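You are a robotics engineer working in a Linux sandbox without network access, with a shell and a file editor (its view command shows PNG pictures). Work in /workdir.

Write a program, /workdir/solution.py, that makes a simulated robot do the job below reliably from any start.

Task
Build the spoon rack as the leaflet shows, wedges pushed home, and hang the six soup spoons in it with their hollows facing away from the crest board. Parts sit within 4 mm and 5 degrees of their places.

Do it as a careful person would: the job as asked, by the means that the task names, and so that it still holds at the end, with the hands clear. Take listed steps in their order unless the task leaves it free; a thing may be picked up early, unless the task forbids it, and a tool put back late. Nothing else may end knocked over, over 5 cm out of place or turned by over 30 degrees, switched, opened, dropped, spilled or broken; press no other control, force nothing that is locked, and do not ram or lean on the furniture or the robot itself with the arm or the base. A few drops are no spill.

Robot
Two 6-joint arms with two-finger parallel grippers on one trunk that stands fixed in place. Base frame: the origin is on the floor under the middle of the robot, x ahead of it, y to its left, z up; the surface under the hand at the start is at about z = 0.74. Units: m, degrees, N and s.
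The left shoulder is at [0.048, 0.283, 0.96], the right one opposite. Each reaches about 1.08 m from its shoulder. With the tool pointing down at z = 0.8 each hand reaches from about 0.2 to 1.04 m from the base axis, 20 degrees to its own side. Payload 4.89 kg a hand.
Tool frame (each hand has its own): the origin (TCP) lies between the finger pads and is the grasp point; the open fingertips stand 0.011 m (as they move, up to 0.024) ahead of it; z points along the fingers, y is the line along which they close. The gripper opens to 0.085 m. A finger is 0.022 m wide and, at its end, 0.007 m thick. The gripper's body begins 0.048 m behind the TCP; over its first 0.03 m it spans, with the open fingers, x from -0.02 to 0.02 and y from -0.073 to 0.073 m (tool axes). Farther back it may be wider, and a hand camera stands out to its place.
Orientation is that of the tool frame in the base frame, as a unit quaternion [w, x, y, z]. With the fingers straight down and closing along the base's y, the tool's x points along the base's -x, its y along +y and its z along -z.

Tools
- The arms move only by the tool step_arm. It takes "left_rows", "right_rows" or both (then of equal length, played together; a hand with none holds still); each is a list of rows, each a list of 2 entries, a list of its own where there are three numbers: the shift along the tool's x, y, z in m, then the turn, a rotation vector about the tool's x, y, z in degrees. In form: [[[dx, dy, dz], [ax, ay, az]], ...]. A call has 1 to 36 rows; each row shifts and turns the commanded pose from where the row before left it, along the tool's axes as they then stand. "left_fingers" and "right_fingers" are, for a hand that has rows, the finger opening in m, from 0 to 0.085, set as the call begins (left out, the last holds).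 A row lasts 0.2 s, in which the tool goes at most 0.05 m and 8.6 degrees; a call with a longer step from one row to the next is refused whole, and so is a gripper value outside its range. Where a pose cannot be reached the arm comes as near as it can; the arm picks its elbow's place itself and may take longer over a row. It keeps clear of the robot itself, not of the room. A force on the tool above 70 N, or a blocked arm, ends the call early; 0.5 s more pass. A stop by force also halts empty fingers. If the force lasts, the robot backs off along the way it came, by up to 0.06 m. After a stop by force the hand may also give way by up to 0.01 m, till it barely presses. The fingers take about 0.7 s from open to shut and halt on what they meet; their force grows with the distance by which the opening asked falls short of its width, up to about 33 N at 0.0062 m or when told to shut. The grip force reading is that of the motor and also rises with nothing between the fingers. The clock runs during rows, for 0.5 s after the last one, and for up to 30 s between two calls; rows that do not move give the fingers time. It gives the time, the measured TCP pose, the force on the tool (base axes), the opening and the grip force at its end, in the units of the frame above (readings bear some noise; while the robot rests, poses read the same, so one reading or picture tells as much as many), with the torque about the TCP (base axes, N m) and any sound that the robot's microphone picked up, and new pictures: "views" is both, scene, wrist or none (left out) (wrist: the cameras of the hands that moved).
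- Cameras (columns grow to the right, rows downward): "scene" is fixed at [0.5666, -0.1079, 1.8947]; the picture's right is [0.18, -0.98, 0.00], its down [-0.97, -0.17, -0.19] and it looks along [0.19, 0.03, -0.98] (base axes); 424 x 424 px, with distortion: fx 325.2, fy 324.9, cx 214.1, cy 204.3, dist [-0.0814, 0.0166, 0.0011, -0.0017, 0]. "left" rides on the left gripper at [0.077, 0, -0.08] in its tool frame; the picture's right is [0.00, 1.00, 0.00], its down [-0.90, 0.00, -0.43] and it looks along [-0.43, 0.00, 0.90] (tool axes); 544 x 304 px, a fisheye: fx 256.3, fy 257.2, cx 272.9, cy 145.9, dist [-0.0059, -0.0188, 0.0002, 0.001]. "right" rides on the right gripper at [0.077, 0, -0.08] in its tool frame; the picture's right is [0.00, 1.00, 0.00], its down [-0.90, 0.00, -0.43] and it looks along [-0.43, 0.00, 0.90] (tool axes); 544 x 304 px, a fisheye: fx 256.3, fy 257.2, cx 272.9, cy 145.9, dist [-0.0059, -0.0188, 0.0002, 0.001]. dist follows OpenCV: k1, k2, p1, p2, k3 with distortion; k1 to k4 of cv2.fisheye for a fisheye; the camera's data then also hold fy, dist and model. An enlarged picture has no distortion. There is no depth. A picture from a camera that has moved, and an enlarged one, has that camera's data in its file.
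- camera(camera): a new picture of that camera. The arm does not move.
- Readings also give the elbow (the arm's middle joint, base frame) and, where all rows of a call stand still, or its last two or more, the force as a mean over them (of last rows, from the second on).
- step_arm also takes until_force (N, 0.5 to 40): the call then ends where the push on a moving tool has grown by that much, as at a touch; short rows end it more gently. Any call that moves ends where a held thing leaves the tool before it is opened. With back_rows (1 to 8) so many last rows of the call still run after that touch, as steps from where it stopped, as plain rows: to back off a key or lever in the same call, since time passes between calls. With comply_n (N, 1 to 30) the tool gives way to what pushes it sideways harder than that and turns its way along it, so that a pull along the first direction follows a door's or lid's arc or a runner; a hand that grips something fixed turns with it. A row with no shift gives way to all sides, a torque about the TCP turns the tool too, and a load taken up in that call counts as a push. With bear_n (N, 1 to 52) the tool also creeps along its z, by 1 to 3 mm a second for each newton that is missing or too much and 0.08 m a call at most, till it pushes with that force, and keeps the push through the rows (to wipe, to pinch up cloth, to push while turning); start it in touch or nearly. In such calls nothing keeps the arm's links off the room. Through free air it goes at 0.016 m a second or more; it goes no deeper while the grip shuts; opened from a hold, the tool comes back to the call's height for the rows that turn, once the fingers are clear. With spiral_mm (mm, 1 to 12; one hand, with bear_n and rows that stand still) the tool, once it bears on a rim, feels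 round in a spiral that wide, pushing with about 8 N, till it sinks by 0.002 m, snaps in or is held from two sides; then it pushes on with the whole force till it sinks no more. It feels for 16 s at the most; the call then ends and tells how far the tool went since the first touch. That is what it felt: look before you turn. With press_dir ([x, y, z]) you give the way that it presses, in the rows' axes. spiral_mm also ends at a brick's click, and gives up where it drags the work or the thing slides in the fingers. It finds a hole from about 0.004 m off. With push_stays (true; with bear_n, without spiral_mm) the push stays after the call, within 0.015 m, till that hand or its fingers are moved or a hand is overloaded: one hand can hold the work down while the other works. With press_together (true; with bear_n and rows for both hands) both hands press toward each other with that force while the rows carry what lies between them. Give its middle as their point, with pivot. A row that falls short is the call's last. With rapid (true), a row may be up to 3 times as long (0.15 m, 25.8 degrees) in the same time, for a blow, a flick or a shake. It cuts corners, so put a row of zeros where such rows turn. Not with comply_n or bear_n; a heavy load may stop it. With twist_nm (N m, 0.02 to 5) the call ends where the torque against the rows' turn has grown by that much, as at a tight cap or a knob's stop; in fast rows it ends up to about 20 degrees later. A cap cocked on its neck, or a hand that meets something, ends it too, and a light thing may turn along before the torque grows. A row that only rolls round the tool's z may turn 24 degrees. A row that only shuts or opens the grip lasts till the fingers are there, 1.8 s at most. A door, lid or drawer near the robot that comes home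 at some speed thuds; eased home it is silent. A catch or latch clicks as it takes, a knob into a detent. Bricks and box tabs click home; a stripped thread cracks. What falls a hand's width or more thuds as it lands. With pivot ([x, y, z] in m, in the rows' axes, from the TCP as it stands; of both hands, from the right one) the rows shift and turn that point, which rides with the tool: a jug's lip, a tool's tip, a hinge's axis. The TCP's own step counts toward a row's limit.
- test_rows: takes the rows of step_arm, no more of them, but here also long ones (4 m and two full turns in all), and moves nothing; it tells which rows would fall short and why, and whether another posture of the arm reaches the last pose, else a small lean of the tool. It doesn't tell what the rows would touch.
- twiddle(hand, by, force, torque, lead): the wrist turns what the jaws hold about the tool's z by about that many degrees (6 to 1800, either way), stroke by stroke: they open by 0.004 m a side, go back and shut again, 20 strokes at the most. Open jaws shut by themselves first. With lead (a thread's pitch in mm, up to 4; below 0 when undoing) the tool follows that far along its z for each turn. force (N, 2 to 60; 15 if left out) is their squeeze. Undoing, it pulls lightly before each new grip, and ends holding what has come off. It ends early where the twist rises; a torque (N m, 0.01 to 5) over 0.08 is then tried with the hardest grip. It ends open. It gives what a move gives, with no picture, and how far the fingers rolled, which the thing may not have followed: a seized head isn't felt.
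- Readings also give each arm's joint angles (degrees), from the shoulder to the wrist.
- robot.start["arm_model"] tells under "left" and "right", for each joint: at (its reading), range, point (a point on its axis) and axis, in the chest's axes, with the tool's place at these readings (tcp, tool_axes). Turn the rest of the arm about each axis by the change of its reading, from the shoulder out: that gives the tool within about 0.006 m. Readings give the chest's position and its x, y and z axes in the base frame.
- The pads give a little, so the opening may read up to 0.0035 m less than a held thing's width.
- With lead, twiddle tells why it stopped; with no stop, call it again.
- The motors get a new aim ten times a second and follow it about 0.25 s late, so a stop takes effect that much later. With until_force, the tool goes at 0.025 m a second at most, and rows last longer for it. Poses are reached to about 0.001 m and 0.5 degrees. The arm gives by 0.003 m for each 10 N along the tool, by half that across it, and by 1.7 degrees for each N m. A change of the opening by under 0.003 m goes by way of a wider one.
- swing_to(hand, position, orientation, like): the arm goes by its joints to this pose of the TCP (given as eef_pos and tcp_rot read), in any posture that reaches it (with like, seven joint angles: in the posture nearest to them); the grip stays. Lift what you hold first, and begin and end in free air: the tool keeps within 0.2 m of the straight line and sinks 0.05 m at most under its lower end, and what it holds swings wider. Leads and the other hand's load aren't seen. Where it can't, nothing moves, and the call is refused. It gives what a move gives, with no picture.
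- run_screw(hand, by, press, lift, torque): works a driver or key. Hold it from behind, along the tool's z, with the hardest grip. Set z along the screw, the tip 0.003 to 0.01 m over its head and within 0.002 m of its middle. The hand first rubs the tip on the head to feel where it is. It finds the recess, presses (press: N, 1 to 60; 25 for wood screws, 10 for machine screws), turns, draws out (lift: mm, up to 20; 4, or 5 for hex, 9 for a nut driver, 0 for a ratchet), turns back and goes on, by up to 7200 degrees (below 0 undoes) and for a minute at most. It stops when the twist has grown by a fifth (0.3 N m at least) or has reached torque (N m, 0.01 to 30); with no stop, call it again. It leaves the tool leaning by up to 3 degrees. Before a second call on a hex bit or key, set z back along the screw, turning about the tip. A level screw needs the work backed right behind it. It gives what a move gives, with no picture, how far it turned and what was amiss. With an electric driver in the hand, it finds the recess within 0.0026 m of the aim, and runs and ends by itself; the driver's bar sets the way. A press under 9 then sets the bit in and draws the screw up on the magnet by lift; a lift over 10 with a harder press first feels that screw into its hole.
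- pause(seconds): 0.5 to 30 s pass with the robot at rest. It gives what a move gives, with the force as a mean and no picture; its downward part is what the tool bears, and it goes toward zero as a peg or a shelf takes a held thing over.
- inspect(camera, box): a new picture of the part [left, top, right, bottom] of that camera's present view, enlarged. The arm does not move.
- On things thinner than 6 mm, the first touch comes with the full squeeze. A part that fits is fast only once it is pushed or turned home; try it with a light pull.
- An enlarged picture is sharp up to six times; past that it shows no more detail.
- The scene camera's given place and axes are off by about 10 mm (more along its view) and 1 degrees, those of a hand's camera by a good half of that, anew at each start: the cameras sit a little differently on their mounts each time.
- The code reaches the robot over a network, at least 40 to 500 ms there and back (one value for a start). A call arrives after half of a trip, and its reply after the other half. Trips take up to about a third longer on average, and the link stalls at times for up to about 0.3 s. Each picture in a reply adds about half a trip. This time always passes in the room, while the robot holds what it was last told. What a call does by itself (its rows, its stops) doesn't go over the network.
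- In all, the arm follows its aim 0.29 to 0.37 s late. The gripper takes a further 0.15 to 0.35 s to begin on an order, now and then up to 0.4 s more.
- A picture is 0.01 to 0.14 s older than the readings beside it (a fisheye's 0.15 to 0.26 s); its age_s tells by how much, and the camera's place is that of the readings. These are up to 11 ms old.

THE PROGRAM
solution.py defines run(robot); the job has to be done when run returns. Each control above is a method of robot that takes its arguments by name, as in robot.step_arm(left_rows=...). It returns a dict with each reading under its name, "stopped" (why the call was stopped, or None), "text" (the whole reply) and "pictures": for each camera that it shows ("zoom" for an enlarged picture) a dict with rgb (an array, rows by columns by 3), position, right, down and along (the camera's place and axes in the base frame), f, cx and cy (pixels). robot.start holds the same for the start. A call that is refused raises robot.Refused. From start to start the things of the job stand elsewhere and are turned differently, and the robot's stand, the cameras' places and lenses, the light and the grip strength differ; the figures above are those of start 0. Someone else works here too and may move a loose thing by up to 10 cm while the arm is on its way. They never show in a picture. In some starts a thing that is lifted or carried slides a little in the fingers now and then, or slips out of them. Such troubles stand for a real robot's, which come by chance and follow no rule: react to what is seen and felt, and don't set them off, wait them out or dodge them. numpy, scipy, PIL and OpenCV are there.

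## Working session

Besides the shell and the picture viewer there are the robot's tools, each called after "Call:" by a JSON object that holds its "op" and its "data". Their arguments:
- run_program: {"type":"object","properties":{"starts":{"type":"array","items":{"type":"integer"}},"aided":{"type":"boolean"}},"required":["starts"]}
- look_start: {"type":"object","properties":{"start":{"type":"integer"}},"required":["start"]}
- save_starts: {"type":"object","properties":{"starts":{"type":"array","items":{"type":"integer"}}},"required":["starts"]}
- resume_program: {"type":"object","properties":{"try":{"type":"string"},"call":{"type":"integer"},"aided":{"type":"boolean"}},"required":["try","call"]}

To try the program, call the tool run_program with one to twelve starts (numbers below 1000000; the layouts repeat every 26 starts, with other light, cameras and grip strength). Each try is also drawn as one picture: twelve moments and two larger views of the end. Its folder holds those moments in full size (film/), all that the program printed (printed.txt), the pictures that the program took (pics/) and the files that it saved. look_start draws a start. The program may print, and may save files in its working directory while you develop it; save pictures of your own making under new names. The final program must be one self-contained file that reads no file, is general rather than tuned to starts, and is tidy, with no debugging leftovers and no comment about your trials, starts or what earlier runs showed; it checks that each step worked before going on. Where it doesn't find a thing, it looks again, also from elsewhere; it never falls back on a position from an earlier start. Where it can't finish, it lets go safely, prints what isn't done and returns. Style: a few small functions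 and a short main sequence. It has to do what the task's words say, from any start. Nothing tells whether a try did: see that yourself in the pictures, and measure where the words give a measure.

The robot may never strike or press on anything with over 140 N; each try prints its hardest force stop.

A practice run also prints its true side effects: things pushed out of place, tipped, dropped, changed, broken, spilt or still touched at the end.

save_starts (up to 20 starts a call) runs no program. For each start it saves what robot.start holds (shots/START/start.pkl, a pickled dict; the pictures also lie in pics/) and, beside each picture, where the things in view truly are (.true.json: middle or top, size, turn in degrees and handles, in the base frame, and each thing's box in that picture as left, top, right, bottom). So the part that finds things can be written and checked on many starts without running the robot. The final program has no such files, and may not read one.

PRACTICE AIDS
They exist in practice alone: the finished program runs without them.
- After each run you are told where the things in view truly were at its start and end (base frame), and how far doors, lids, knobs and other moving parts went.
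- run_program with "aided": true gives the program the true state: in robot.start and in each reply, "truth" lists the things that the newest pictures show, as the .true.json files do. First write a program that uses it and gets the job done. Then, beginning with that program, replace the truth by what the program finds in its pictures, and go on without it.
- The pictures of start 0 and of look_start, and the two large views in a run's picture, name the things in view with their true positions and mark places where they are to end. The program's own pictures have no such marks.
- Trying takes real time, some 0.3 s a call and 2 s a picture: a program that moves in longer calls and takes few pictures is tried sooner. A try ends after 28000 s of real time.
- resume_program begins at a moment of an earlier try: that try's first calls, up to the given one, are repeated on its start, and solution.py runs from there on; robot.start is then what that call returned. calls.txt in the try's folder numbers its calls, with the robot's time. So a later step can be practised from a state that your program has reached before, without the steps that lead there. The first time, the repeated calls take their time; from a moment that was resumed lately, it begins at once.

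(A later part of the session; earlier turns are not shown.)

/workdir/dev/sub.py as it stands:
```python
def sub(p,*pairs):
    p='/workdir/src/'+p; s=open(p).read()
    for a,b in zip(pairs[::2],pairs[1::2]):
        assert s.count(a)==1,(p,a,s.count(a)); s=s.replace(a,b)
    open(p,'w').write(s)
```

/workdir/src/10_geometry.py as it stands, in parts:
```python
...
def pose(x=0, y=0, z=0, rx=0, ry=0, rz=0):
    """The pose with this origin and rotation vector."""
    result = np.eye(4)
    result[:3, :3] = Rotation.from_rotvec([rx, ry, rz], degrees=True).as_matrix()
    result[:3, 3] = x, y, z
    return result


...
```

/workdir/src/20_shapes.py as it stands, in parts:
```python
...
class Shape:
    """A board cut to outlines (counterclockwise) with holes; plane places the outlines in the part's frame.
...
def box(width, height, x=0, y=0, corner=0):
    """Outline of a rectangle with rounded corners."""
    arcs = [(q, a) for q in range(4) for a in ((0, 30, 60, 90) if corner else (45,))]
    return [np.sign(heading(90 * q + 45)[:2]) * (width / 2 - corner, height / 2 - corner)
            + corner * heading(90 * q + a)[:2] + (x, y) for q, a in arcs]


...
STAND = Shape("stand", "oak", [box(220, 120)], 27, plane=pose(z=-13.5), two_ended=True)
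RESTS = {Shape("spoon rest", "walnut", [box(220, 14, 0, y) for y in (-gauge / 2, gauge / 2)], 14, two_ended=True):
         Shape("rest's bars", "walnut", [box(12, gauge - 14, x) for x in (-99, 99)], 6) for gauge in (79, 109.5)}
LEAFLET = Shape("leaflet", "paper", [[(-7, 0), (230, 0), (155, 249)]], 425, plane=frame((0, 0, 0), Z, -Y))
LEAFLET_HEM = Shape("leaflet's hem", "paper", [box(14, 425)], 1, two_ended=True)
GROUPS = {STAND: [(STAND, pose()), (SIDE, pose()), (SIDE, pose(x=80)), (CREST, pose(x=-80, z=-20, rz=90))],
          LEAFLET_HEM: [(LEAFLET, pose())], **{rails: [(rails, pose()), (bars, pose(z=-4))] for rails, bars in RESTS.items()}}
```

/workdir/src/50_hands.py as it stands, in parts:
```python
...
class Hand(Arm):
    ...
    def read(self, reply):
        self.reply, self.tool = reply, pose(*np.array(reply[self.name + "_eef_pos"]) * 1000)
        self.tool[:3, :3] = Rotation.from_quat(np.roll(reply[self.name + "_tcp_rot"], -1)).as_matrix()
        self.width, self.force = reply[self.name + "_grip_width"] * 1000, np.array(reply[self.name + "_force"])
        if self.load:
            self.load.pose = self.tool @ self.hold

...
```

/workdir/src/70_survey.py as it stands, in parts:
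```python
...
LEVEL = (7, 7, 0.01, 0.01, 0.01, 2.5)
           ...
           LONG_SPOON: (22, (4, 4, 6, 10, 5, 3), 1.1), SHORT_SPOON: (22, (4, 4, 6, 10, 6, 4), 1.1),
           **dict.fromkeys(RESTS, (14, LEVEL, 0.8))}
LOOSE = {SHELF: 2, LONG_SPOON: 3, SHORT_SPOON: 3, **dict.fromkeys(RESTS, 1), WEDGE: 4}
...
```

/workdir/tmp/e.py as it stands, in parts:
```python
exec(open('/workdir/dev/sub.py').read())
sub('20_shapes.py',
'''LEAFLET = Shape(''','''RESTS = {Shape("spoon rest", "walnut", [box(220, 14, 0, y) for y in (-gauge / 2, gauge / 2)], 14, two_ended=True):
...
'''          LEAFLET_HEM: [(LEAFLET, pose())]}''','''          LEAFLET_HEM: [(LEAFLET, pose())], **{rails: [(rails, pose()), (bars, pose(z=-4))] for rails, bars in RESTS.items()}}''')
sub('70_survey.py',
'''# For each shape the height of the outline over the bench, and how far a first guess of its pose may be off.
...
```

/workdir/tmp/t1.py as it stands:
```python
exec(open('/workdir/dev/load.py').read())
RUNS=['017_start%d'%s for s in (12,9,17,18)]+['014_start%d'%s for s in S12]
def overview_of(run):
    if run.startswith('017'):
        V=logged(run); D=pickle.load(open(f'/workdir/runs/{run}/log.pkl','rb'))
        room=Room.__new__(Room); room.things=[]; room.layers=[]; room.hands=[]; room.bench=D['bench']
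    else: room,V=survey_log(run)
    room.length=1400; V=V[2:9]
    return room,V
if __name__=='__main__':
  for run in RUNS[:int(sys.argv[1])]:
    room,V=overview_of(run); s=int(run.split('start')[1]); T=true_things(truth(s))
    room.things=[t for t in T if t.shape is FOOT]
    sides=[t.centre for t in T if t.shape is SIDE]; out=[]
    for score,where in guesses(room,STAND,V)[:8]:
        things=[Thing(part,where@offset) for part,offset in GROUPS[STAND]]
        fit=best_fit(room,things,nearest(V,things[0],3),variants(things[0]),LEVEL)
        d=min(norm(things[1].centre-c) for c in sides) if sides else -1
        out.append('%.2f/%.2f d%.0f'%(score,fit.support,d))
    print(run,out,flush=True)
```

```bash
cd /workdir; cat dev/debug.py dev/load.py dev/fake.py dev/build.sh dev/sum.py dev/sub.py; cat tmp/d1.py; ls tmp | head -100; ls runs
```

```text
import pickle, time as _time, traceback
np.set_printoptions(precision=1, suppress=True, linewidth=220)
LOG = open("log.txt", "w")
VIEWS, STATE = [], dict(room=None, calls=0, truth={})
def say(*a): LOG.write(" ".join(str(x) for x in a) + "\n"); LOG.flush()
SH = {"rack foot": FOOT, "rack side": SIDE, "rack shelf": SHELF, "wedge": WEDGE, "crest board": CREST, "short cherry soup spoon": SHORT_SPOON, "long ash soup spoon": LONG_SPOON}
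def gname(g): return 'w%.0f at%s lean%.0f tw%.0f cam%s' % (g.width, (g.hold[:3, 3] + g.hold[:3, 2] * fingertip(g.width)).round().astype(int), tilt(g.hold @ pose(rx=180)), apart(g.pose, g.hold)[1], g.hold[:2, 0].round())
_step = Hand.follow
def _logged(self, poses, opening=None, **options):
    STATE["room"] = self.room; STATE["calls"] += (len(poses) + 35) // 36
    try: return _step(self, poses, opening, **options)
    finally:
        if options.get("views") is None:
            say("    ", self.name[0], "#%d t%.0f" % (STATE["calls"], self.reply["time_s"]), "n%d" % len(poses), "" if opening is None else "open %.1f" % opening, options or "", "at", self.tool[:3, 3],
                "err", self.tool[:3, 3] - self.aim[:3, 3], "%.1f" % apart(self.tool, self.aim)[1], "F", self.force, "w%.1f" % self.width,
                (self.reply["stopped"] or "")[:70], [l for l in self.reply["text"].split("\n") if "out of reach" in l] or "", self.reply.get("sound") or "")
Hand.follow = _logged
_view = Hand.view
def _viewed(self, picture):
    view = _view(self, picture)
    view.truth = self.reply.get("truth"); view.index = len(VIEWS); view.hand = self.name; view.width = self.width
    view.poses = [(t.shape.name, t.pose.copy()) for t in self.room.things]; view.load = self.load and self.room.things.index(self.load)
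    VIEWS.append(view)
    return view
Hand.view = _viewed
def true_of(thing, views):
    found = [t for v in views[-1:] for t in (getattr(v, "truth", None) or []) if SH.get(t["name"]) is thing.shape]
    if not found: return ""
    t = min(found, key=lambda t: norm(np.array(t["centre"]) * 1000 - thing.centre))
    turn = (t["yaw"] - yaw(thing.pose) + 90) % 180 - 90
    return "TRUE-belief %s yaw %.1f tilt %.0f/%.0f" % (np.array(t["centre"]) * 1000 - thing.centre, turn, t["tilt"], tilt(thing.pose))
_fit = Fit.__init__
def _fitted(self, things, views, *a, **k):
    _fit(self, things, views, *a, **k)
    if STATE.get("verbose"):
        say("   fit", things[0].shape.name + "+" * (len(things) > 1), [getattr(v, "index", -1) for v in views], "sup %.2f seen %.0f" % (self.support, self.seen), self.state, true_of(things[0], views))
        for v in views[-1:]: v.fitted = getattr(v, "fitted", []) + [(t.shape.name, t.pose.copy()) for t in things]
Fit.__init__ = _fitted
def _wrap(name, describe=lambda *a: "", verbose=None):
    inner = globals()[name]
    def outer(*a, **k):
        say("==" if name in ("fill", "place_foot", "review") else " -", name, describe(*a), "#%d cpu%.0f" % (STATE["calls"], _time.process_time()))
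        before = STATE.get("verbose")
        if verbose is not None: STATE["verbose"] = verbose
        try: return inner(*a, **k)
        except Trouble as e:
            if name in ("fill", "place_foot", "review"): say("!! TROUBLE", e)
            raise
        finally: STATE["verbose"] = before
    globals()[name] = outer
_wrap("fill", lambda room, seat: "%d %s" % (SEATS.index(seat), seat.name), True)
_wrap("place_foot", verbose=True); _wrap("review", verbose=False)
_wrap("locate", lambda room, thing, hand: "%s %s" % (thing.shape.name, thing.centre))
_wrap("grasp", lambda room, m, v: "%s %s %s cost %.1f %s" % (m.thing.shape.name, m.hand.name, gname(m.grip), m.cost, "to seat" if m.seat else "to %s" % numbers(m.target)[[0, 1, 5]]))
for _n in ("insert", "put_down", "verify", "drag", "drive_home"): _wrap(_n)
def rack_truth(reply, shape):
    T = reply.get("truth") or []
    foot = [t for t in T if t["name"] == "rack foot"]
    if not foot: return
    room = STATE["room"]; site = min((pose(*np.array(foot[0]["centre"]) * 1000 + 11 * Z, rz=foot[0]["yaw"] + a) for a in (0, 180)), key=lambda p: apart(p, room.rack[0].pose)[1])
    say("  TRUE rack:", " ".join("%s%s y%.0f t%.0f" % (t["name"].split()[-1][:2], carry(inv(site), np.array(t["centre"]) * 1000), (t["yaw"] - yaw(site) + 180) % 360 - 180, t["tilt"]) for t in T if SH.get(t["name"]) is shape and t["centre"][2] > 0.8 and abs(carry(inv(site), np.array(t["centre"]) * 1000)[0]) < 150))
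_verify = verify
def verify(room, move):
    try: return _verify(room, move)
    finally: rack_truth(move.hand.reply, move.thing.shape)
def dump():
    room = STATE["room"]
    def packed(p): return dict(p, rgb=cv2.imencode(".png", p["rgb"])[1])
    pickle.dump(dict(bench=room.bench, length=room.length, views=[dict(picture=packed(v.picture), tcp=v.tool[:3, 3], hand=v.hand, width=v.width, bench=v.lens.bench, error=v.lens.error, truth=v.truth, poses=v.poses, load=v.load, fitted=getattr(v, "fitted", [])) for v in VIEWS]), open("log.pkl", "wb"))
_explore = explore
def explore(robot):
    room = _explore(robot)
    pickle.dump(dict(bench=room.bench, length=room.length, clutter=room.layers[1][0].values < 0, things=[(t.shape.name, t.pose) for t in room.things], ready=[h.lens.calibrated for h in room.hands]), open("room.pkl", "wb"))
    say("explored", [(t.shape.name[:2]) for t in room.things], [(h.lens.calibrated, h.lens.error) for h in room.hands])
    return room
_run = run
def run(robot):
    try: _run(robot)
    except Exception as e:
        say("!! ENDED", traceback.format_exc()); print("ENDED", repr(e)[:200])
    finally: dump(); say("end cpu%.0f" % _time.process_time())
_persist = persist
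def persist(room, step, *a):
    try: _persist(room, step, *a)
    except Trouble:
        if not a or a[0].shape in (SIDE, SHELF, CREST) or any(h.load for h in room.hands): raise
        say("!! SKIPPED", a[0].name)
import glob,sys
sys.path.insert(0,'/workdir/dev')
for _f in sorted(glob.glob('/workdir/src/*.py')): exec(compile(open(_f).read(),_f,'exec'))
from truth import *
from PIL import Image
import time
np.set_printoptions(precision=2,suppress=True,linewidth=170)
SH={'rack foot':FOOT,'rack side':SIDE,'rack shelf':SHELF,'wedge':WEDGE,'crest board':CREST,'short cherry soup spoon':SHORT_SPOON,'long ash soup spoon':LONG_SPOON}
def true_things(T):
    out=[]
    for t in T:
        s=SH[t['name']]; c=np.array(t['centre'])*1000
        a=t['yaw']+(180 if s in(WEDGE,LONG_SPOON,SHORT_SPOON) else 0)
        th=Thing(s,pose(*c,rz=a)@pose(*-s.centre)); th.tilt=t['tilt']; out.append(th)
    return out
def draw(view,things,others=(),scale=1,colour=(255,0,255)):
    im=cv2.resize(view.picture['rgb'],None,fx=scale,fy=scale,interpolation=cv2.INTER_CUBIC)
    for t in things:
        e=Edges(view,[t],[o for o in list(things)+list(others) if o is not t],2)
        for p in e.pixels: cv2.circle(im,tuple(np.rint(((p+.5)*scale-.5)*16).astype(int)),10,colour,-1,cv2.LINE_AA,4)
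    return im
def montage(ims,cols,out='/workdir/tmp/a.png'):
    w=max(i.shape[1] for i in ims); rows=[]
    for k in range(0,len(ims),cols):
        h=max(i.shape[0] for i in ims[k:k+cols]); r=np.zeros((h,w*cols,3),np.uint8)
        for j,i in enumerate(ims[k:k+cols]): r[:i.shape[0],j*w:j*w+i.shape[1]]=i
        rows.append(r)
    Image.fromarray(np.vstack(rows)).save(out)
import pickle
NAMES={s.name:s for s in (FOOT,SIDE,SHELF,WEDGE,CREST,LONG_SPOON,SHORT_SPOON,STAND)}
class _L: pass
def logged(run):
    d=glob.glob(f'/workdir/runs/{run}*/log.pkl')[0]; out=[]
    for v in pickle.load(open(d,'rb'))['views']:
        l=_L(); l.bench=v['bench']; l.error=v['error']
        if v['picture']['rgb'].ndim<3: v['picture']['rgb']=cv2.imdecode(v['picture']['rgb'],1)
        w=View(v['picture'],l,v['tcp'],gripper_balls(v['width'])[:-4]) if v['hand']!='scene' else View(v['picture'],l)
        w.things=[Thing(NAMES[n],p) for n,p in v['poses'] if n in NAMES]; w.truth=v['truth']; w.hand=v['hand']; w.fitted=[Thing(NAMES[n],p) for n,p in v.get('fitted',[])]; w.load=v.get('load'); w.index=len(out); out.append(w)
    return out
def survey_log(run, calibrated=True):
    D=pickle.load(open(glob.glob(f'/workdir/runs/{run}/log.pkl')[0],'rb')); lenses={}; V=[]
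    for v in D['views']:
        if v['hand'] not in lenses:
            l=lenses[v['hand']]=_L(); l.bench=v['bench']; l.true=[w['error'] for w in D['views'] if w['hand']==v['hand']][-1]
            l.error=l.true.copy() if calibrated else np.zeros(7)
        w=View(v['picture'],lenses[v['hand']],v['tcp'],gripper_balls(v['width'])[:-4]); w.hand=v['hand']; w.truth=v['truth']; w.index=len(V)
        w.things=[Thing(NAMES[n],p) for n,p in v['poses'] if n in NAMES]; V.append(w)
    room=Room.__new__(Room); room.things=[]; room.layers=[]; room.hands=[]; room.bench=D['bench']
    return room,V
S12=[0,1,2,3,5,6,7,8,13,15,16,22]
exec(open('/workdir/dev/fake.py').read())
NAMES[LEAFLET.name]=LEAFLET
def load_room(s):
    D=pickle.load(open(f'/workdir/tmp/room{s}.pkl','rb')); room=Room(Fake(s)); room.bench,room.length,room.wall=D['bench'],D['length'],-30
    room.layers=[blanket(265)]
    for hand in room.hands: hand.withdraw(); hand.lens.calibrated=not(s in(1,16) and hand.name=='right')
    room.wall=30; room.things=[Thing(NAMES[n],p) for n,p in D['things']]
    room.rack=[t for t in room.things if t.shape is FOOT]; room.stock=[t for t in room.things if t.shape in (STAND,SIDE,CREST)]
    room.layers=[blanket(130,room.length),(Field(D['clutter'],CORNER,CELL),11)]
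    return room
def blame(room,hand,tool,opening,skip):
    j=hand.joints(tool); sl=hand.slack(j)
    if sl<2: return -100+sl,'reach j%d'%np.argmin(np.minimum(j-LIMITS[:,0],LIMITS[:,1]-j))+'=%.0f'%j[np.argmin(np.minimum(j-LIMITS[:,0],LIMITS[:,1]-j))]
    b=hand.balls(j,gripper_balls(opening)); loc=carry(inv(room.bench),b[:,:3]); c={'bench':loc[:,2],'wall':loc[:,1]+room.wall}
    for k,(f,h) in enumerate(room.layers): c['layer%d'%k]=extruded(f(loc),loc[:,2]-h)
    for k,t in enumerate(room.things):
        if t not in skip: c[t.shape.name+str(k)]=t.distance(b[:,:3])
    for o in room.hands:
        if o is not hand:
            idle=o.balls(o.joints(o.rest),gripper_balls(85)); idle=idle[idle[:,3]>20]; c['other arm']=(spatial.distance.cdist(b[:,:3],idle[:,:3])-idle[:,3]).min(1)-15
    n=min(c,key=lambda n:(c[n]-b[:,3]).min()); g=c[n]-b[:,3]; i=g.argmin()
    return g[i],'%s ball%d(r%.0f) sl%.0f'%(n,i,b[i,3],sl)
def why(room,shape,place,lift,skip,top=3):
    out=[]; G=GRIPS[shape]
    for hand in room.hands:
        for g in G.each:
            t=place@g.pose; r=[blame(room,hand,x,g.opening,skip) for x in (t,t@pose(z=-BACK),shifted(t,lift))]
            k=int(np.argmin([r[0][0],r[1][0]-6,r[2][0]-6])); out.append((r[k][0]-6*(k>0),'%s %s k%d %s'%(hand.name[0],gname(g),k,r[k][1])))
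    return ' | '.join('%.0f %s'%o for o in sorted(out,reverse=True)[:top])
def gname(g): return 'w%.0f at%s lean%.0f tw%.0f'%(g.width,(g.hold[:3,3]+g.hold[:3,2]*fingertip(g.width)).round().astype(int),tilt(g.hold@pose(rx=180)),apart(g.pose,g.hold)[1])
def topview(room,extra=()):
    im=np.dstack([(room.layers[1][0].values<0)*120]*3).astype(np.uint8)
    for t,col in [(t,(255,100,0)) for t in room.things]+list(extra):
        for p in (carry(inv(room.bench)@t.pose,t.shape.points)[:,:2]-CORNER)/CELL: cv2.circle(im,tuple(p.astype(int)),0,col,-1)
    im=cv2.copyMakeBorder(im,0,max(0,600-im.shape[0]),0,0,0)[:600]
    return np.ascontiguousarray(im.transpose(1,0,2)[::-1,::-1])
# kinematic fake robot for offline tests of the planning: no physics, pictures are those of the start
class Fake:
    class Refused(Exception): pass
    def __init__(self, s):
        self.start = start(s); self.start["truth"] = truth(s); self.state = dict(self.start); self.rows = 0; self.calls = 0
    def step_arm(self, **kw):
        self.calls += 1
        for n in ("left", "right"):
            if n + "_rows" in kw:
                T = pose(*np.array(self.state[n + "_eef_pos"]) * 1000); T[:3, :3] = Rotation.from_quat(np.roll(self.state[n + "_tcp_rot"], -1)).as_matrix()
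                assert len(kw[n + "_rows"]) <= 36
                for d, a in kw[n + "_rows"]:
                    assert norm(d) <= .05 and norm(a) <= 8.6, (d, a)
                    T = T @ pose(*np.array(d) * 1000, *a); self.rows += 1
                self.state[n + "_eef_pos"] = (T[:3, 3] / 1000).tolist(); self.state[n + "_tcp_rot"] = np.roll(Rotation.from_matrix(T[:3, :3]).as_quat(), 1).tolist()
                if n + "_fingers" in kw: self.state[n + "_grip_width"] = kw[n + "_fingers"]
                c = T @ MOUNT; p = dict(self.start["pictures"][n]); p.update(position=(c[:3, 3] / 1000).tolist(), right=c[:3, 0], down=c[:3, 1], along=c[:3, 2])
                self.state["pictures"] = {n: p}
        self.state["time_s"] = self.rows * .2 + self.calls * .8; self.state["stopped"] = None; self.state["text"] = ""
        return dict(self.state)
#!/bin/bash
# usage: dev/build.sh [extra files...]
cd /workdir; python - "$@" <<'P'
import glob,sys
parts=[open(f).read().strip('\n') for f in sorted(glob.glob('src/*.py'))+sys.argv[1:]]
open('solution.py','w').write('\n\n\n'.join(parts)+'\n')
P
python -m py_compile solution.py && wc -l solution.py; rm -rf __pycache__
# compact summary of run logs: python dev/sum.py 017 [starts]
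import sys,glob,re
for d in sorted(glob.glob('/workdir/runs/%s_start*'%sys.argv[1]),key=lambda d:int(d.split('start')[-1])):
    s=d.split('start')[-1]
    if sys.argv[2:] and s not in sys.argv[2:]: continue
    try: L=open(d+'/log.txt').read().split('\n')
    except OSError: continue
    out=[]; ins=False; last={}; t=0
    for l in L:
        m=re.search(r' t(\d+) n',l); t=m.group(1) if m else t
        if l.startswith('== fill'): out.append(' '+l.split()[2]+':')
        elif l.startswith('== review'): out.append('(rev)')
        elif l.startswith(' - grasp'):
            m=re.search(r'(left|right) w(\d+).*lean(\d+) tw(\d+).*cost (\S+) to (seat)?',l); out.append('%s%s%s%s'%(m.group(1)[0].upper(),m.group(3),'t' if m.group(4)!='0' else '','' if m.group(6) else '>')); ins=False
        elif l.startswith(' - insert'): ins=True; k=0
        elif l.startswith(' - d') or l.startswith(' - verify'): ins=False
        elif ins and 'until_force' in l and "1.5}" not in l: k+=1; out.append('+' if k>1 else '')
        elif l.startswith('!!'): out.append('['+re.sub(r'\b(the|TROUBLE|cherry|ash|spoon) ?','',l[3:])[:38]+']')
        elif 'TRUE rack' in l:
            for p in re.findall(r'(\w\w)\[([^\]]*)\] y(\S+) t(\d+)',l):
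                x,y,z=map(float,p[1].split()); last[p[0],round(x/50),round(y/25)]=(x,y,z,int(p[3]))
        if 'out of reach' in l and l.startswith('    '): out.append('{reach}')
        if 'thud' in l: out.append('{thud}')
    print(s,'t=%s'%t,''.join(out),L[-2][:12] if len(L)>1 else '')
    print('    we',[(abs(v[0]),v[3]) for k,v in last.items() if k[0]=='we'],'sp',[(int(v[2]),v[3]-90) for k,v in last.items() if k[0]=='sp'])
def sub(p,*pairs):
    p='/workdir/src/'+p; s=open(p).read()
    for a,b in zip(pairs[::2],pairs[1::2]):
        assert s.count(a)==1,(p,a,s.count(a)); s=s.replace(a,b)
    open(p,'w').write(s)
# dry run of the whole plan with perfect perception on a kinematic fake robot
exec(open('/workdir/dev/load.py').read())
class Fit:
    def __init__(s,*a,**k): s.support=1; s.seen=100; s.motion=np.eye(4)
def best_fit(room,things,views,starts,spread):
    if len(starts)==1: things[0].pose=starts[0]
    return Fit()
def review(room): pass
Hand.view=lambda self,p: type('V',(),dict(eye=carry(self.tool,MOUNT[:3,3]),tool=self.tool))
_grasp=grasp
def grasp(room,move,views):
    g=move.hand.grip; move.hand.grip=lambda o: g(o or move.grip.width)
    print('   %s %s %s %.1f %s'%(move.thing.shape.name[:7],move.hand.name[0],gname(move.grip),move.cost,'seat' if move.seat else 'to %s'%numbers(move.target)[[0,1,5]].round()),flush=True) if VERB else OUT.append('%s%s%.0f%s'%(move.thing.shape.name[:2],move.hand.name[0].upper(),move.cost,'' if move.seat else '>'))
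    _grasp(room,move,views); del move.hand.grip
def persist(room,step,*a):
    try: step(room,*a)
    except Trouble as e:
        OUT.append('[%s]'%e)
        for h in room.hands: h.load=None
        if a:
            for t in room.things:
                if t.shape is a[0].shape and not t.seat: t.pose=room.rack[0].pose@a[0].pose; t.seat=a[0]; break
VERB=sys.argv[1]=='v'
for s in map(int,sys.argv[2:]):
    room=load_room(s); OUT=[]; t0=time.time(); explore=lambda r: room
    run(None); print(s,'sim%.0f cpu%.0f'%(room.hands[0].robot.state['time_s'],time.time()-t0),' '.join(OUT),flush=True)
a.png
a1.png
a16.png
a5.png
b.png
b1.py
c.png
c1.py
c10.py
c11.py
c2.py
c3.py
c4.py
c5.py
c6.py
c7.py
c8.py
c9.py
cal.py
cal_cam.npy
cal_mix.npy
cal_tool.npy
col.py
d1.py
d2.py
e.py
f1.py
k1.py
lg.py
log.pkl
log.txt
m0.png
m1.png
m1.py
m2.png
m2.py
mo.py
mont.py
o1
o1.txt
o2.txt
p1.py
p2.py
p3.py
p4.py
p5.py
p6.py
r1.py
r2.py
r3.py
r4.py
room0.pkl
room1.pkl
room10.pkl
room11.pkl
room12.pkl
room13.pkl
room14.pkl
room15.pkl
room16.pkl
room17.pkl
room18.pkl
room19.pkl
room2.pkl
room20.pkl
room21.pkl
room22.pkl
room23.pkl
room3.pkl
room4.pkl
room5.pkl
room6.pkl
room7.pkl
room8.pkl
room9.pkl
s1.py
s2.py
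s3.py
s4.py
s5.py
t1.py
t2.py
t3.py
t4.py
t5.py
t6.py
t7.py
t8.py
tr.py
v.py
way0.pkl
way1.pkl
way13.pkl
way15.pkl
way16.pkl
way2.pkl
way22.pkl
way3.pkl
way5.pkl
way6.pkl
002_start1
004_start21
005_start4
006_start3
006_start4
007_start4
008_start4
009_start4
010_start4
011_start4
012_start4
013_start0
013_start4
013_start7
014_start0
014_start1
014_start13
014_start15
014_start16
014_start2
014_start22
014_start3
014_start5
014_start6
014_start7
014_start8
015_start0
015_start1
015_start5
016_start1
017_start10
017_start11
017_start12
017_start14
017_start17
017_start18
017_start19
017_start20
017_start21
017_start23
017_start4
017_start9
```

```bash
cd /workdir; cat tmp/t3.py; echo ------; cat tmp/t8.py; echo -----; cat dev/truth.py; cat tmp/d2.py; cat tmp/v.py; python dev/sum.py 017
```

```text
exec(open('/workdir/dev/load.py').read())
ims=[]
for s in range(24):
    D=pickle.load(open(f'/workdir/tmp/room{s}.pkl','rb')); B=D['bench']
    c=D['clutter'][:230,:290]; im=cv2.resize(np.dstack([c*130]*3).astype(np.uint8),None,fx=1,fy=1,interpolation=cv2.INTER_NEAREST)
    im=np.ascontiguousarray(im.transpose(1,0,2)[::-1,::-1]); H,W=im.shape[:2]
    for t in true_things(truth(s)):
        P=(carry(inv(B)@t.pose,t.shape.points)[:,:2]-CORNER)/CELL
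        col=(255,80,80) if t.tilt>5 else (255,255,0) if t.centre[2]>750 else (80,255,80)
        for p in P: cv2.circle(im,(int(W-1-p[1]),int(H-1-p[0])),0,col,-1)
        if t.tilt>5: p=P.mean(0); cv2.putText(im,'%d'%t.tilt,(int(W-p[1]+5),int(H-p[0])),0,.45,(255,255,255),1)
    cv2.putText(im,str(s),(5,20),0,.7,(0,200,255),2); ims.append(cv2.copyMakeBorder(im[10:],0,2,0,2,0,value=(0,0,200))); cv2.putText(ims[-1],str(s),(5,20),0,.7,(0,200,255),2)
montage(ims,6)
for s in (24,25): print(s,[(t.shape.name[:2],t.tilt,t.centre[2].round()) for t in true_things(truth(s)) if t.shape.bowl])
------
src=open('/workdir/tmp/t1.py').read(); exec(src[:src.index("if __name__")])
ims=[]
for run in RUNS:
    room,V=overview_of(run); s=int(run.split('start')[1]); room.length=560
    room.things=[t for t in true_things(truth(s)) if t.shape.bowl or t.shape in (FOOT,SHELF)]; line=''; R=[]
    P=bench_points(room,14); im=np.dstack([np.uint8(np.clip(plan_view(V,'walnut',P,room.things)[0],0,1)*200)]*3)
    for shape in RESTS:
        out=[]
        for score,where in guesses(room,shape,V)[:4]:
            things=[Thing(part,where@offset) for part,offset in GROUPS[shape]]
            fit=best_fit(room,things,nearest(V,things[0],3),[where],LEVEL); out.append((score+fit.support,score,fit.support,things))
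        out.sort(key=lambda o:-o[0]); line+=' | '+' '.join('%.2f/%.2f d%.0f'%(o[1],o[2],norm(o[3][0].centre-out[0][3][0].centre)) for o in out[:3]); room.things+=out[0][3]; R+=out[0][3]
    for t in R:
        for p in (carry(inv(room.bench)@t.pose,t.shape.points)[:,:2]-CORNER)/CELL: cv2.circle(im,tuple(np.rint(p).astype(int)),0,(255,0,0),-1)
    ims.append(np.ascontiguousarray(im[:260,:240].transpose(1,0,2)[::-1,::-1])); cv2.putText(ims[-1],str(s),(5,20),0,.7,(0,200,255),2)
    print(run[9:],line,flush=True)
montage(ims,6)
-----
import json,pickle
def truth(s):
    T={}
    for c in ['scene','left','right']:
        for t in json.load(open(f'/workdir/shots/{s}/pics/000_{c}.true.json'))['things']: T[(t['name'],tuple(t['centre']))]=t
    return [T[k] for k in sorted(T)]
def start(s): return pickle.load(open(f'/workdir/shots/{s}/start.pkl','rb'))
src=open('/workdir/tmp/d1.py').read(); exec(src[:src.index("VERB=")])
import traceback
_go=Hand.go
def go(self,goal,opening=None,poses=None):
    try: _go(self,goal,opening,poses)
    except Trouble:
        print(traceback.extract_stack()[-2].name,'from',self.aim[:3,3],self.joints(self.aim),'to',goal[:3,3],self.joints(goal),self.clearance(self.joints(np.array([self.aim,goal])),self.bulk(opening or 0)))
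        print(blame(self.room,self,self.aim,self.width,[self.load]),blame(self.room,self,goal,opening or self.width,[self.load])); raise
Hand.go=go
exec(src[src.index("VERB="):])
# v.py run cols scale idx...   (overlay of believed poses at the time of the picture)
exec(open('/workdir/dev/load.py').read())
V=logged(sys.argv[1]); ims=[]
for i in sys.argv[4:]:
    raw=i.endswith('r'); v=V[int(i.rstrip('r'))]
    im=draw(v,[] if raw else v.things,scale=float(sys.argv[3])); cv2.putText(im,i,(5,20),0,.7,(255,0,0),2); ims.append(im)
montage(ims,int(sys.argv[2]))
4 t=466  0:L20 1:L0 2:L0 3:R10(rev) 4:R50[no free way for right arm](rev)[no free way for right arm](rev) == review  #
    we [] sp []
9 t=1960  0:R30 1:L10+++ 2:R0 3:R20(rev) 4:R50 5:L50 6:L0>R10 7:[a wedge was not found](rev) 7:L0>L20 8:L60 9:R0 10:R40 11:R40++ 12:R20++ 13:R24>L40++ 14:R10>[fingers did not get hold of short ](rev) 14:R10>[fingers did not get hold of short ](rev) 14:R10>[fingers did not get hold of short ](rev) 14:[a short was not found](rev) 14:[a short was not found][SKIPPED a short ] end cpu446
    we [(99.0, 1), (99.2, 1), (98.9, 1), (98.3, 0)] sp [(144, 0), (144, 2), (144, 0), (99, -10), (99, -17)]
10 t=382  0:L30 1:L10 2:R0 3:R20(rev) 4: == fill 4 a 
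    we [] sp []
11 t=534  0:R20 1:L10 2:R0 3:R20(rev) 4:R50 5:L50 6: == fill 6 a 
    we [(101.4, 0), (95.6, 0)] sp []
12 t=1859 L16> 0:[side is not where it was](rev) 0:L20++++++++[a side did not go in](rev) 0:++++++++[a side did not go in](rev) 0:++++++++[a side did not go in](rev) 0:+++++++ 1:L10 2:L0++++++++[lower shelf did not go in](rev) 2:+L0[rack is not where it was](rev) 2:[rack is not where it was](rev) 2:R10>[shelf slipped out of right hand](rev) 2:R10>R10>R10>[shelf slipped out of right hand][ENDED Traceback (most recent call last] end cpu547
    we [] sp []
14 t=114  == place_foo
    we [] sp []
17 t=1657 L16> 0:L10 1:L10 2:L0 3:L10(rev) 4:L0>R50 5:L50 6:R10 7:L10 8:L30 9:R0++ 10:R40 11:R40 12:R40 13:R12>L40 14:R36t>L40++ end cpu357
    we [(99.4, 1), (98.7, 1), (99.1, 1), (97.1, 1)] sp [(144, -1), (144, 1), (144, -1), (99, -12), (99, -17), (99, -9)]
18 t=1771 R0>R48> 0:R30+++ 1:L10 2:R0 3:R10(rev) 4:R30 5:L40 6:R0 7:L12>L20 8:L60 9:R0 10:R30 11:R24t>L40 12:L10 13:R0>L40[short slipped out of left hand](rev)[left arm was stopped: stopped in row 1](rev) 13:R40++ 14:R0>L40 end cpu360
    we [(99.0, 0), (100.4, 0), (98.3, 1), (98.2, 0)] sp [(144, 0), (144, -1), (144, -1), (99, -16), (99, -8), (99, -17)]
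19 t=447 R16> 0:L20 1:L0 2:L0 3:L20(rev) 4: == fill 4 a 
    we [] sp []
20 t=113  == place_foo
    we [] sp []
21 t=1413  0:L30+ 1:L20 2:R0 3:R30(rev) 4:R50 5:L50 6:R10+ 7:L10 8:L60 9:R0 10:R40++ 11:R24t>R40 12:R10 13:R12>[fingers did not get hold of short ](rev) 13:R12>[fingers did not get hold of short ](rev) 13: == fill 13 a
    we [(100.3, 1), (97.7, 0), (99.3, 1), (96.8, 1)] sp [(144, 0), (144, 1), (144, 3), (144, 0), (98, 11)]
23 t=189 L16>    fit foot 
    we [] sp []
```

```bash
cd /workdir; export OMP_NUM_THREADS=1 OPENBLAS_NUM_THREADS=1; python tmp/t3.py
```

```text
24 [('lo', 0, np.float64(746.0)), ('lo', 0, np.float64(760.0)), ('lo', 0, np.float64(760.0)), ('sh', 0, np.float64(760.0)), ('sh', 41, np.float64(757.0)), ('sh', 0, np.float64(746.0))]
25 [('lo', 13, np.float64(748.0)), ('lo', 0, np.float64(760.0)), ('lo', 9, np.float64(757.0)), ('sh', 15, np.float64(757.0)), ('sh', 4, np.float64(750.0)), ('sh', 0, np.float64(760.0))]
```

View /workdir/tmp/a.png

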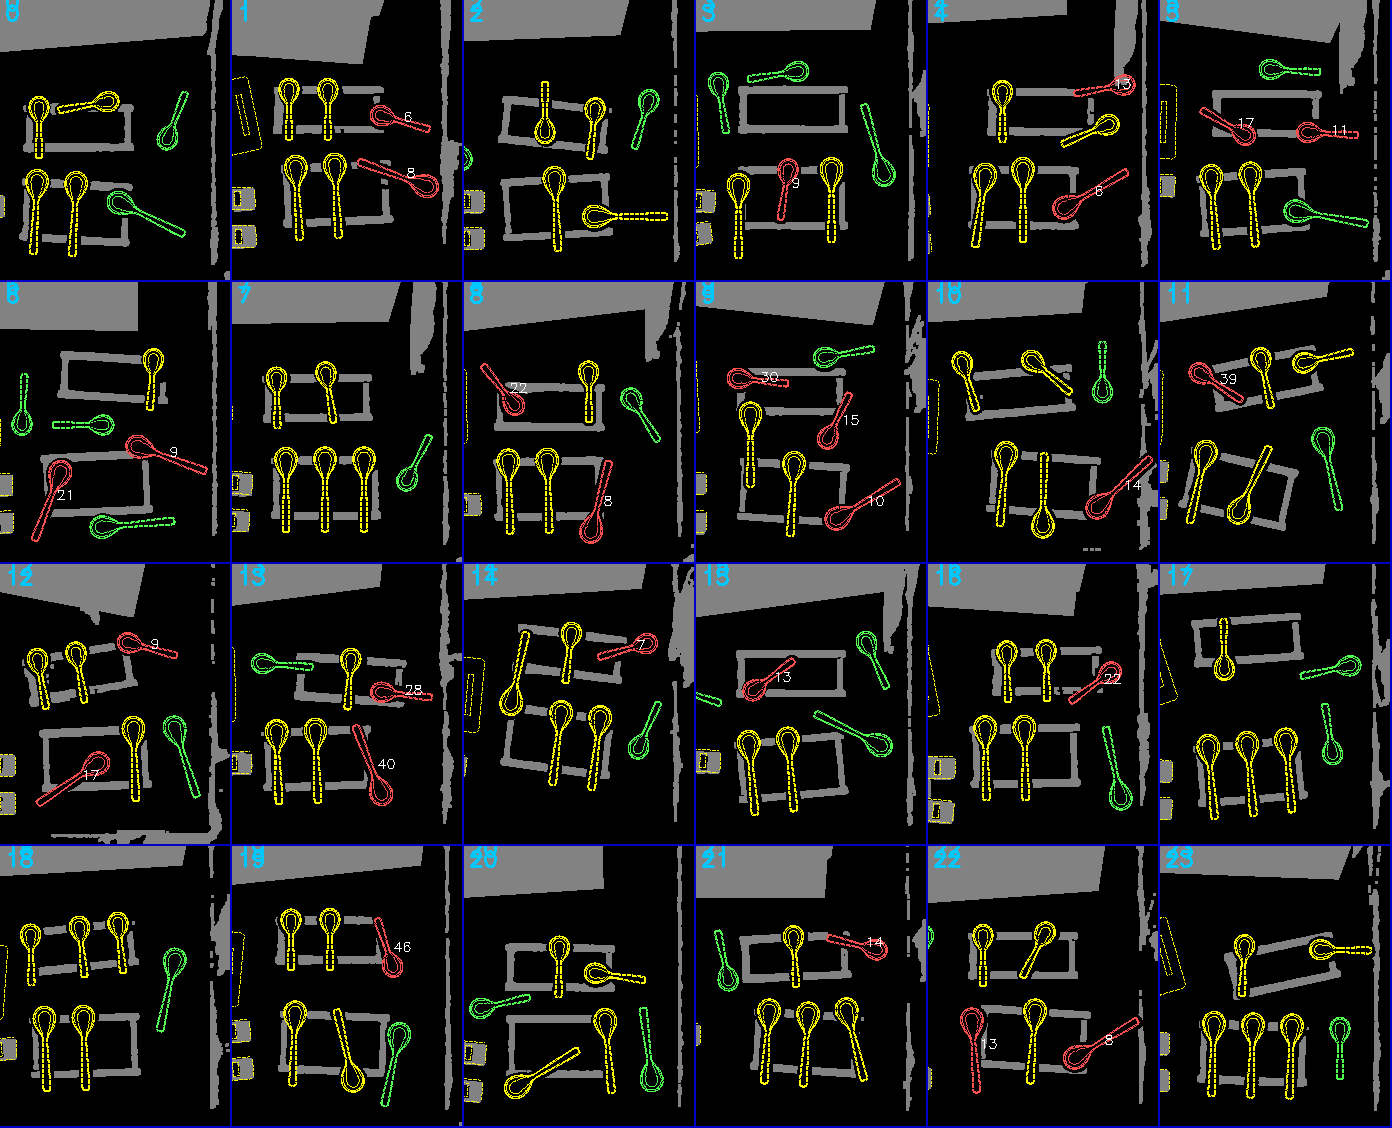

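```bash
cd /workdir; cp -r src /tmp/src_ctx7
cat > tmp/e1.py <<'E'
exec(open('/workdir/dev/sub.py').read())
sub('20_shapes.py',
'''RESTS = {Shape("spoon rest", "walnut", [box(220, 14, 0, y) for y in (-gauge / 2, gauge / 2)], 14, two_ended=True):
         Shape("rest's bars", "walnut", [box(12, gauge - 14, x) for x in (-99, 99)], 6) for gauge in (79, 109.5)}
''',
'''RESTS = {Shape("spoon rest", "walnut", [box(210, gauge + 12)], 6, [box(186, gauge - 12)], two_ended=True):
         Shape("rest's rails", "walnut", [box(220, 14, 0, y) for y in (-gauge / 2, gauge / 2)], 14) for gauge in (79, 109.5)}
''',
'''          LEAFLET_HEM: [(LEAFLET, pose())], **{rails: [(rails, pose()), (bars, pose(z=-4))] for rails, bars in RESTS.items()}}''',
'''          LEAFLET_HEM: [(LEAFLET, pose())], **{base: [(base, pose()), (RESTS[base], pose(z=4))] for base in RESTS}}''')
sub('70_survey.py','dict.fromkeys(RESTS, (14, LEVEL, 0.8))','dict.fromkeys(RESTS, (6, LEVEL, 0.8))')
E
python tmp/e1.py; export OMP_NUM_THREADS=1 OPENBLAS_NUM_THREADS=1; sed -i 's/P=bench_points(room,14)/P=bench_points(room,10)/' tmp/t8.py; time python tmp/t8.py
```

```text
12  | 0.38/0.79 d0 0.33/0.56 d160 0.36/0.45 d175 | 0.52/0.75 d0 0.32/0.68 d14 0.25/0.65 d14
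9  | 0.51/0.73 d0 0.38/0.70 d13 0.36/0.62 d216 | 0.56/0.83 d0 0.31/0.75 d12 0.31/0.74 d11
17  | 0.59/0.79 d0 0.34/0.65 d13 0.39/0.54 d280 | 0.47/0.69 d0 0.26/0.65 d17
18  | 0.38/0.78 d0 0.45/0.61 d212 0.30/0.70 d7 | 0.61/0.82 d0 0.36/0.73 d16 0.32/0.68 d31
0  | 0.43/0.66 d0 0.40/0.54 d185 0.36/0.52 d79 | 0.53/0.67 d0 0.35/0.56 d7 0.29/0.57 d24
1  | 0.33/0.78 d0 0.41/0.55 d170 0.26/0.65 d27 | 0.48/0.70 d0 0.26/0.56 d20
2  | 0.44/0.53 d0 0.31/0.53 d164 0.28/0.54 d165 | 0.46/0.62 d0
3  | 0.63/0.83 d0 0.40/0.75 d13 0.39/0.70 d41 | 0.48/0.77 d0 0.31/0.74 d11 0.26/0.69 d12
5  | 0.53/0.73 d0 0.37/0.63 d14 0.35/0.63 d13 | 0.51/0.59 d0 0.33/0.58 d2 0.27/0.54 d24
6  | 0.55/0.82 d0 0.42/0.74 d13 0.44/0.52 d231 | 0.66/0.72 d0 0.36/0.67 d12 0.39/0.64 d12
7  | 0.48/0.72 d0 0.32/0.57 d29 0.38/0.46 d199 | 0.46/0.60 d0
8  | 0.58/0.70 d0 0.36/0.72 d16 0.39/0.64 d14 | 0.49/0.70 d0 0.32/0.65 d8 0.26/0.65 d23
13  | 0.43/0.64 d0 0.31/0.60 d14 0.36/0.42 d180 | 0.48/0.62 d0 0.33/0.58 d2 0.28/0.56 d31
15  | 0.59/0.80 d0 0.38/0.68 d13 0.43/0.53 d203 | 0.58/0.78 d0 0.32/0.72 d12 0.27/0.64 d12
16  | 0.34/0.71 d0 0.44/0.49 d177 0.34/0.54 d160 | 0.58/0.68 d0 0.35/0.57 d15 0.28/0.55 d13
22  | 0.50/0.75 d0 0.32/0.60 d29 0.33/0.56 d184 | 0.52/0.78 d0 0.33/0.73 d12 0.31/0.68 d13
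real	2m42.645s
user	2m34.542s
sys	0m6.843s
```

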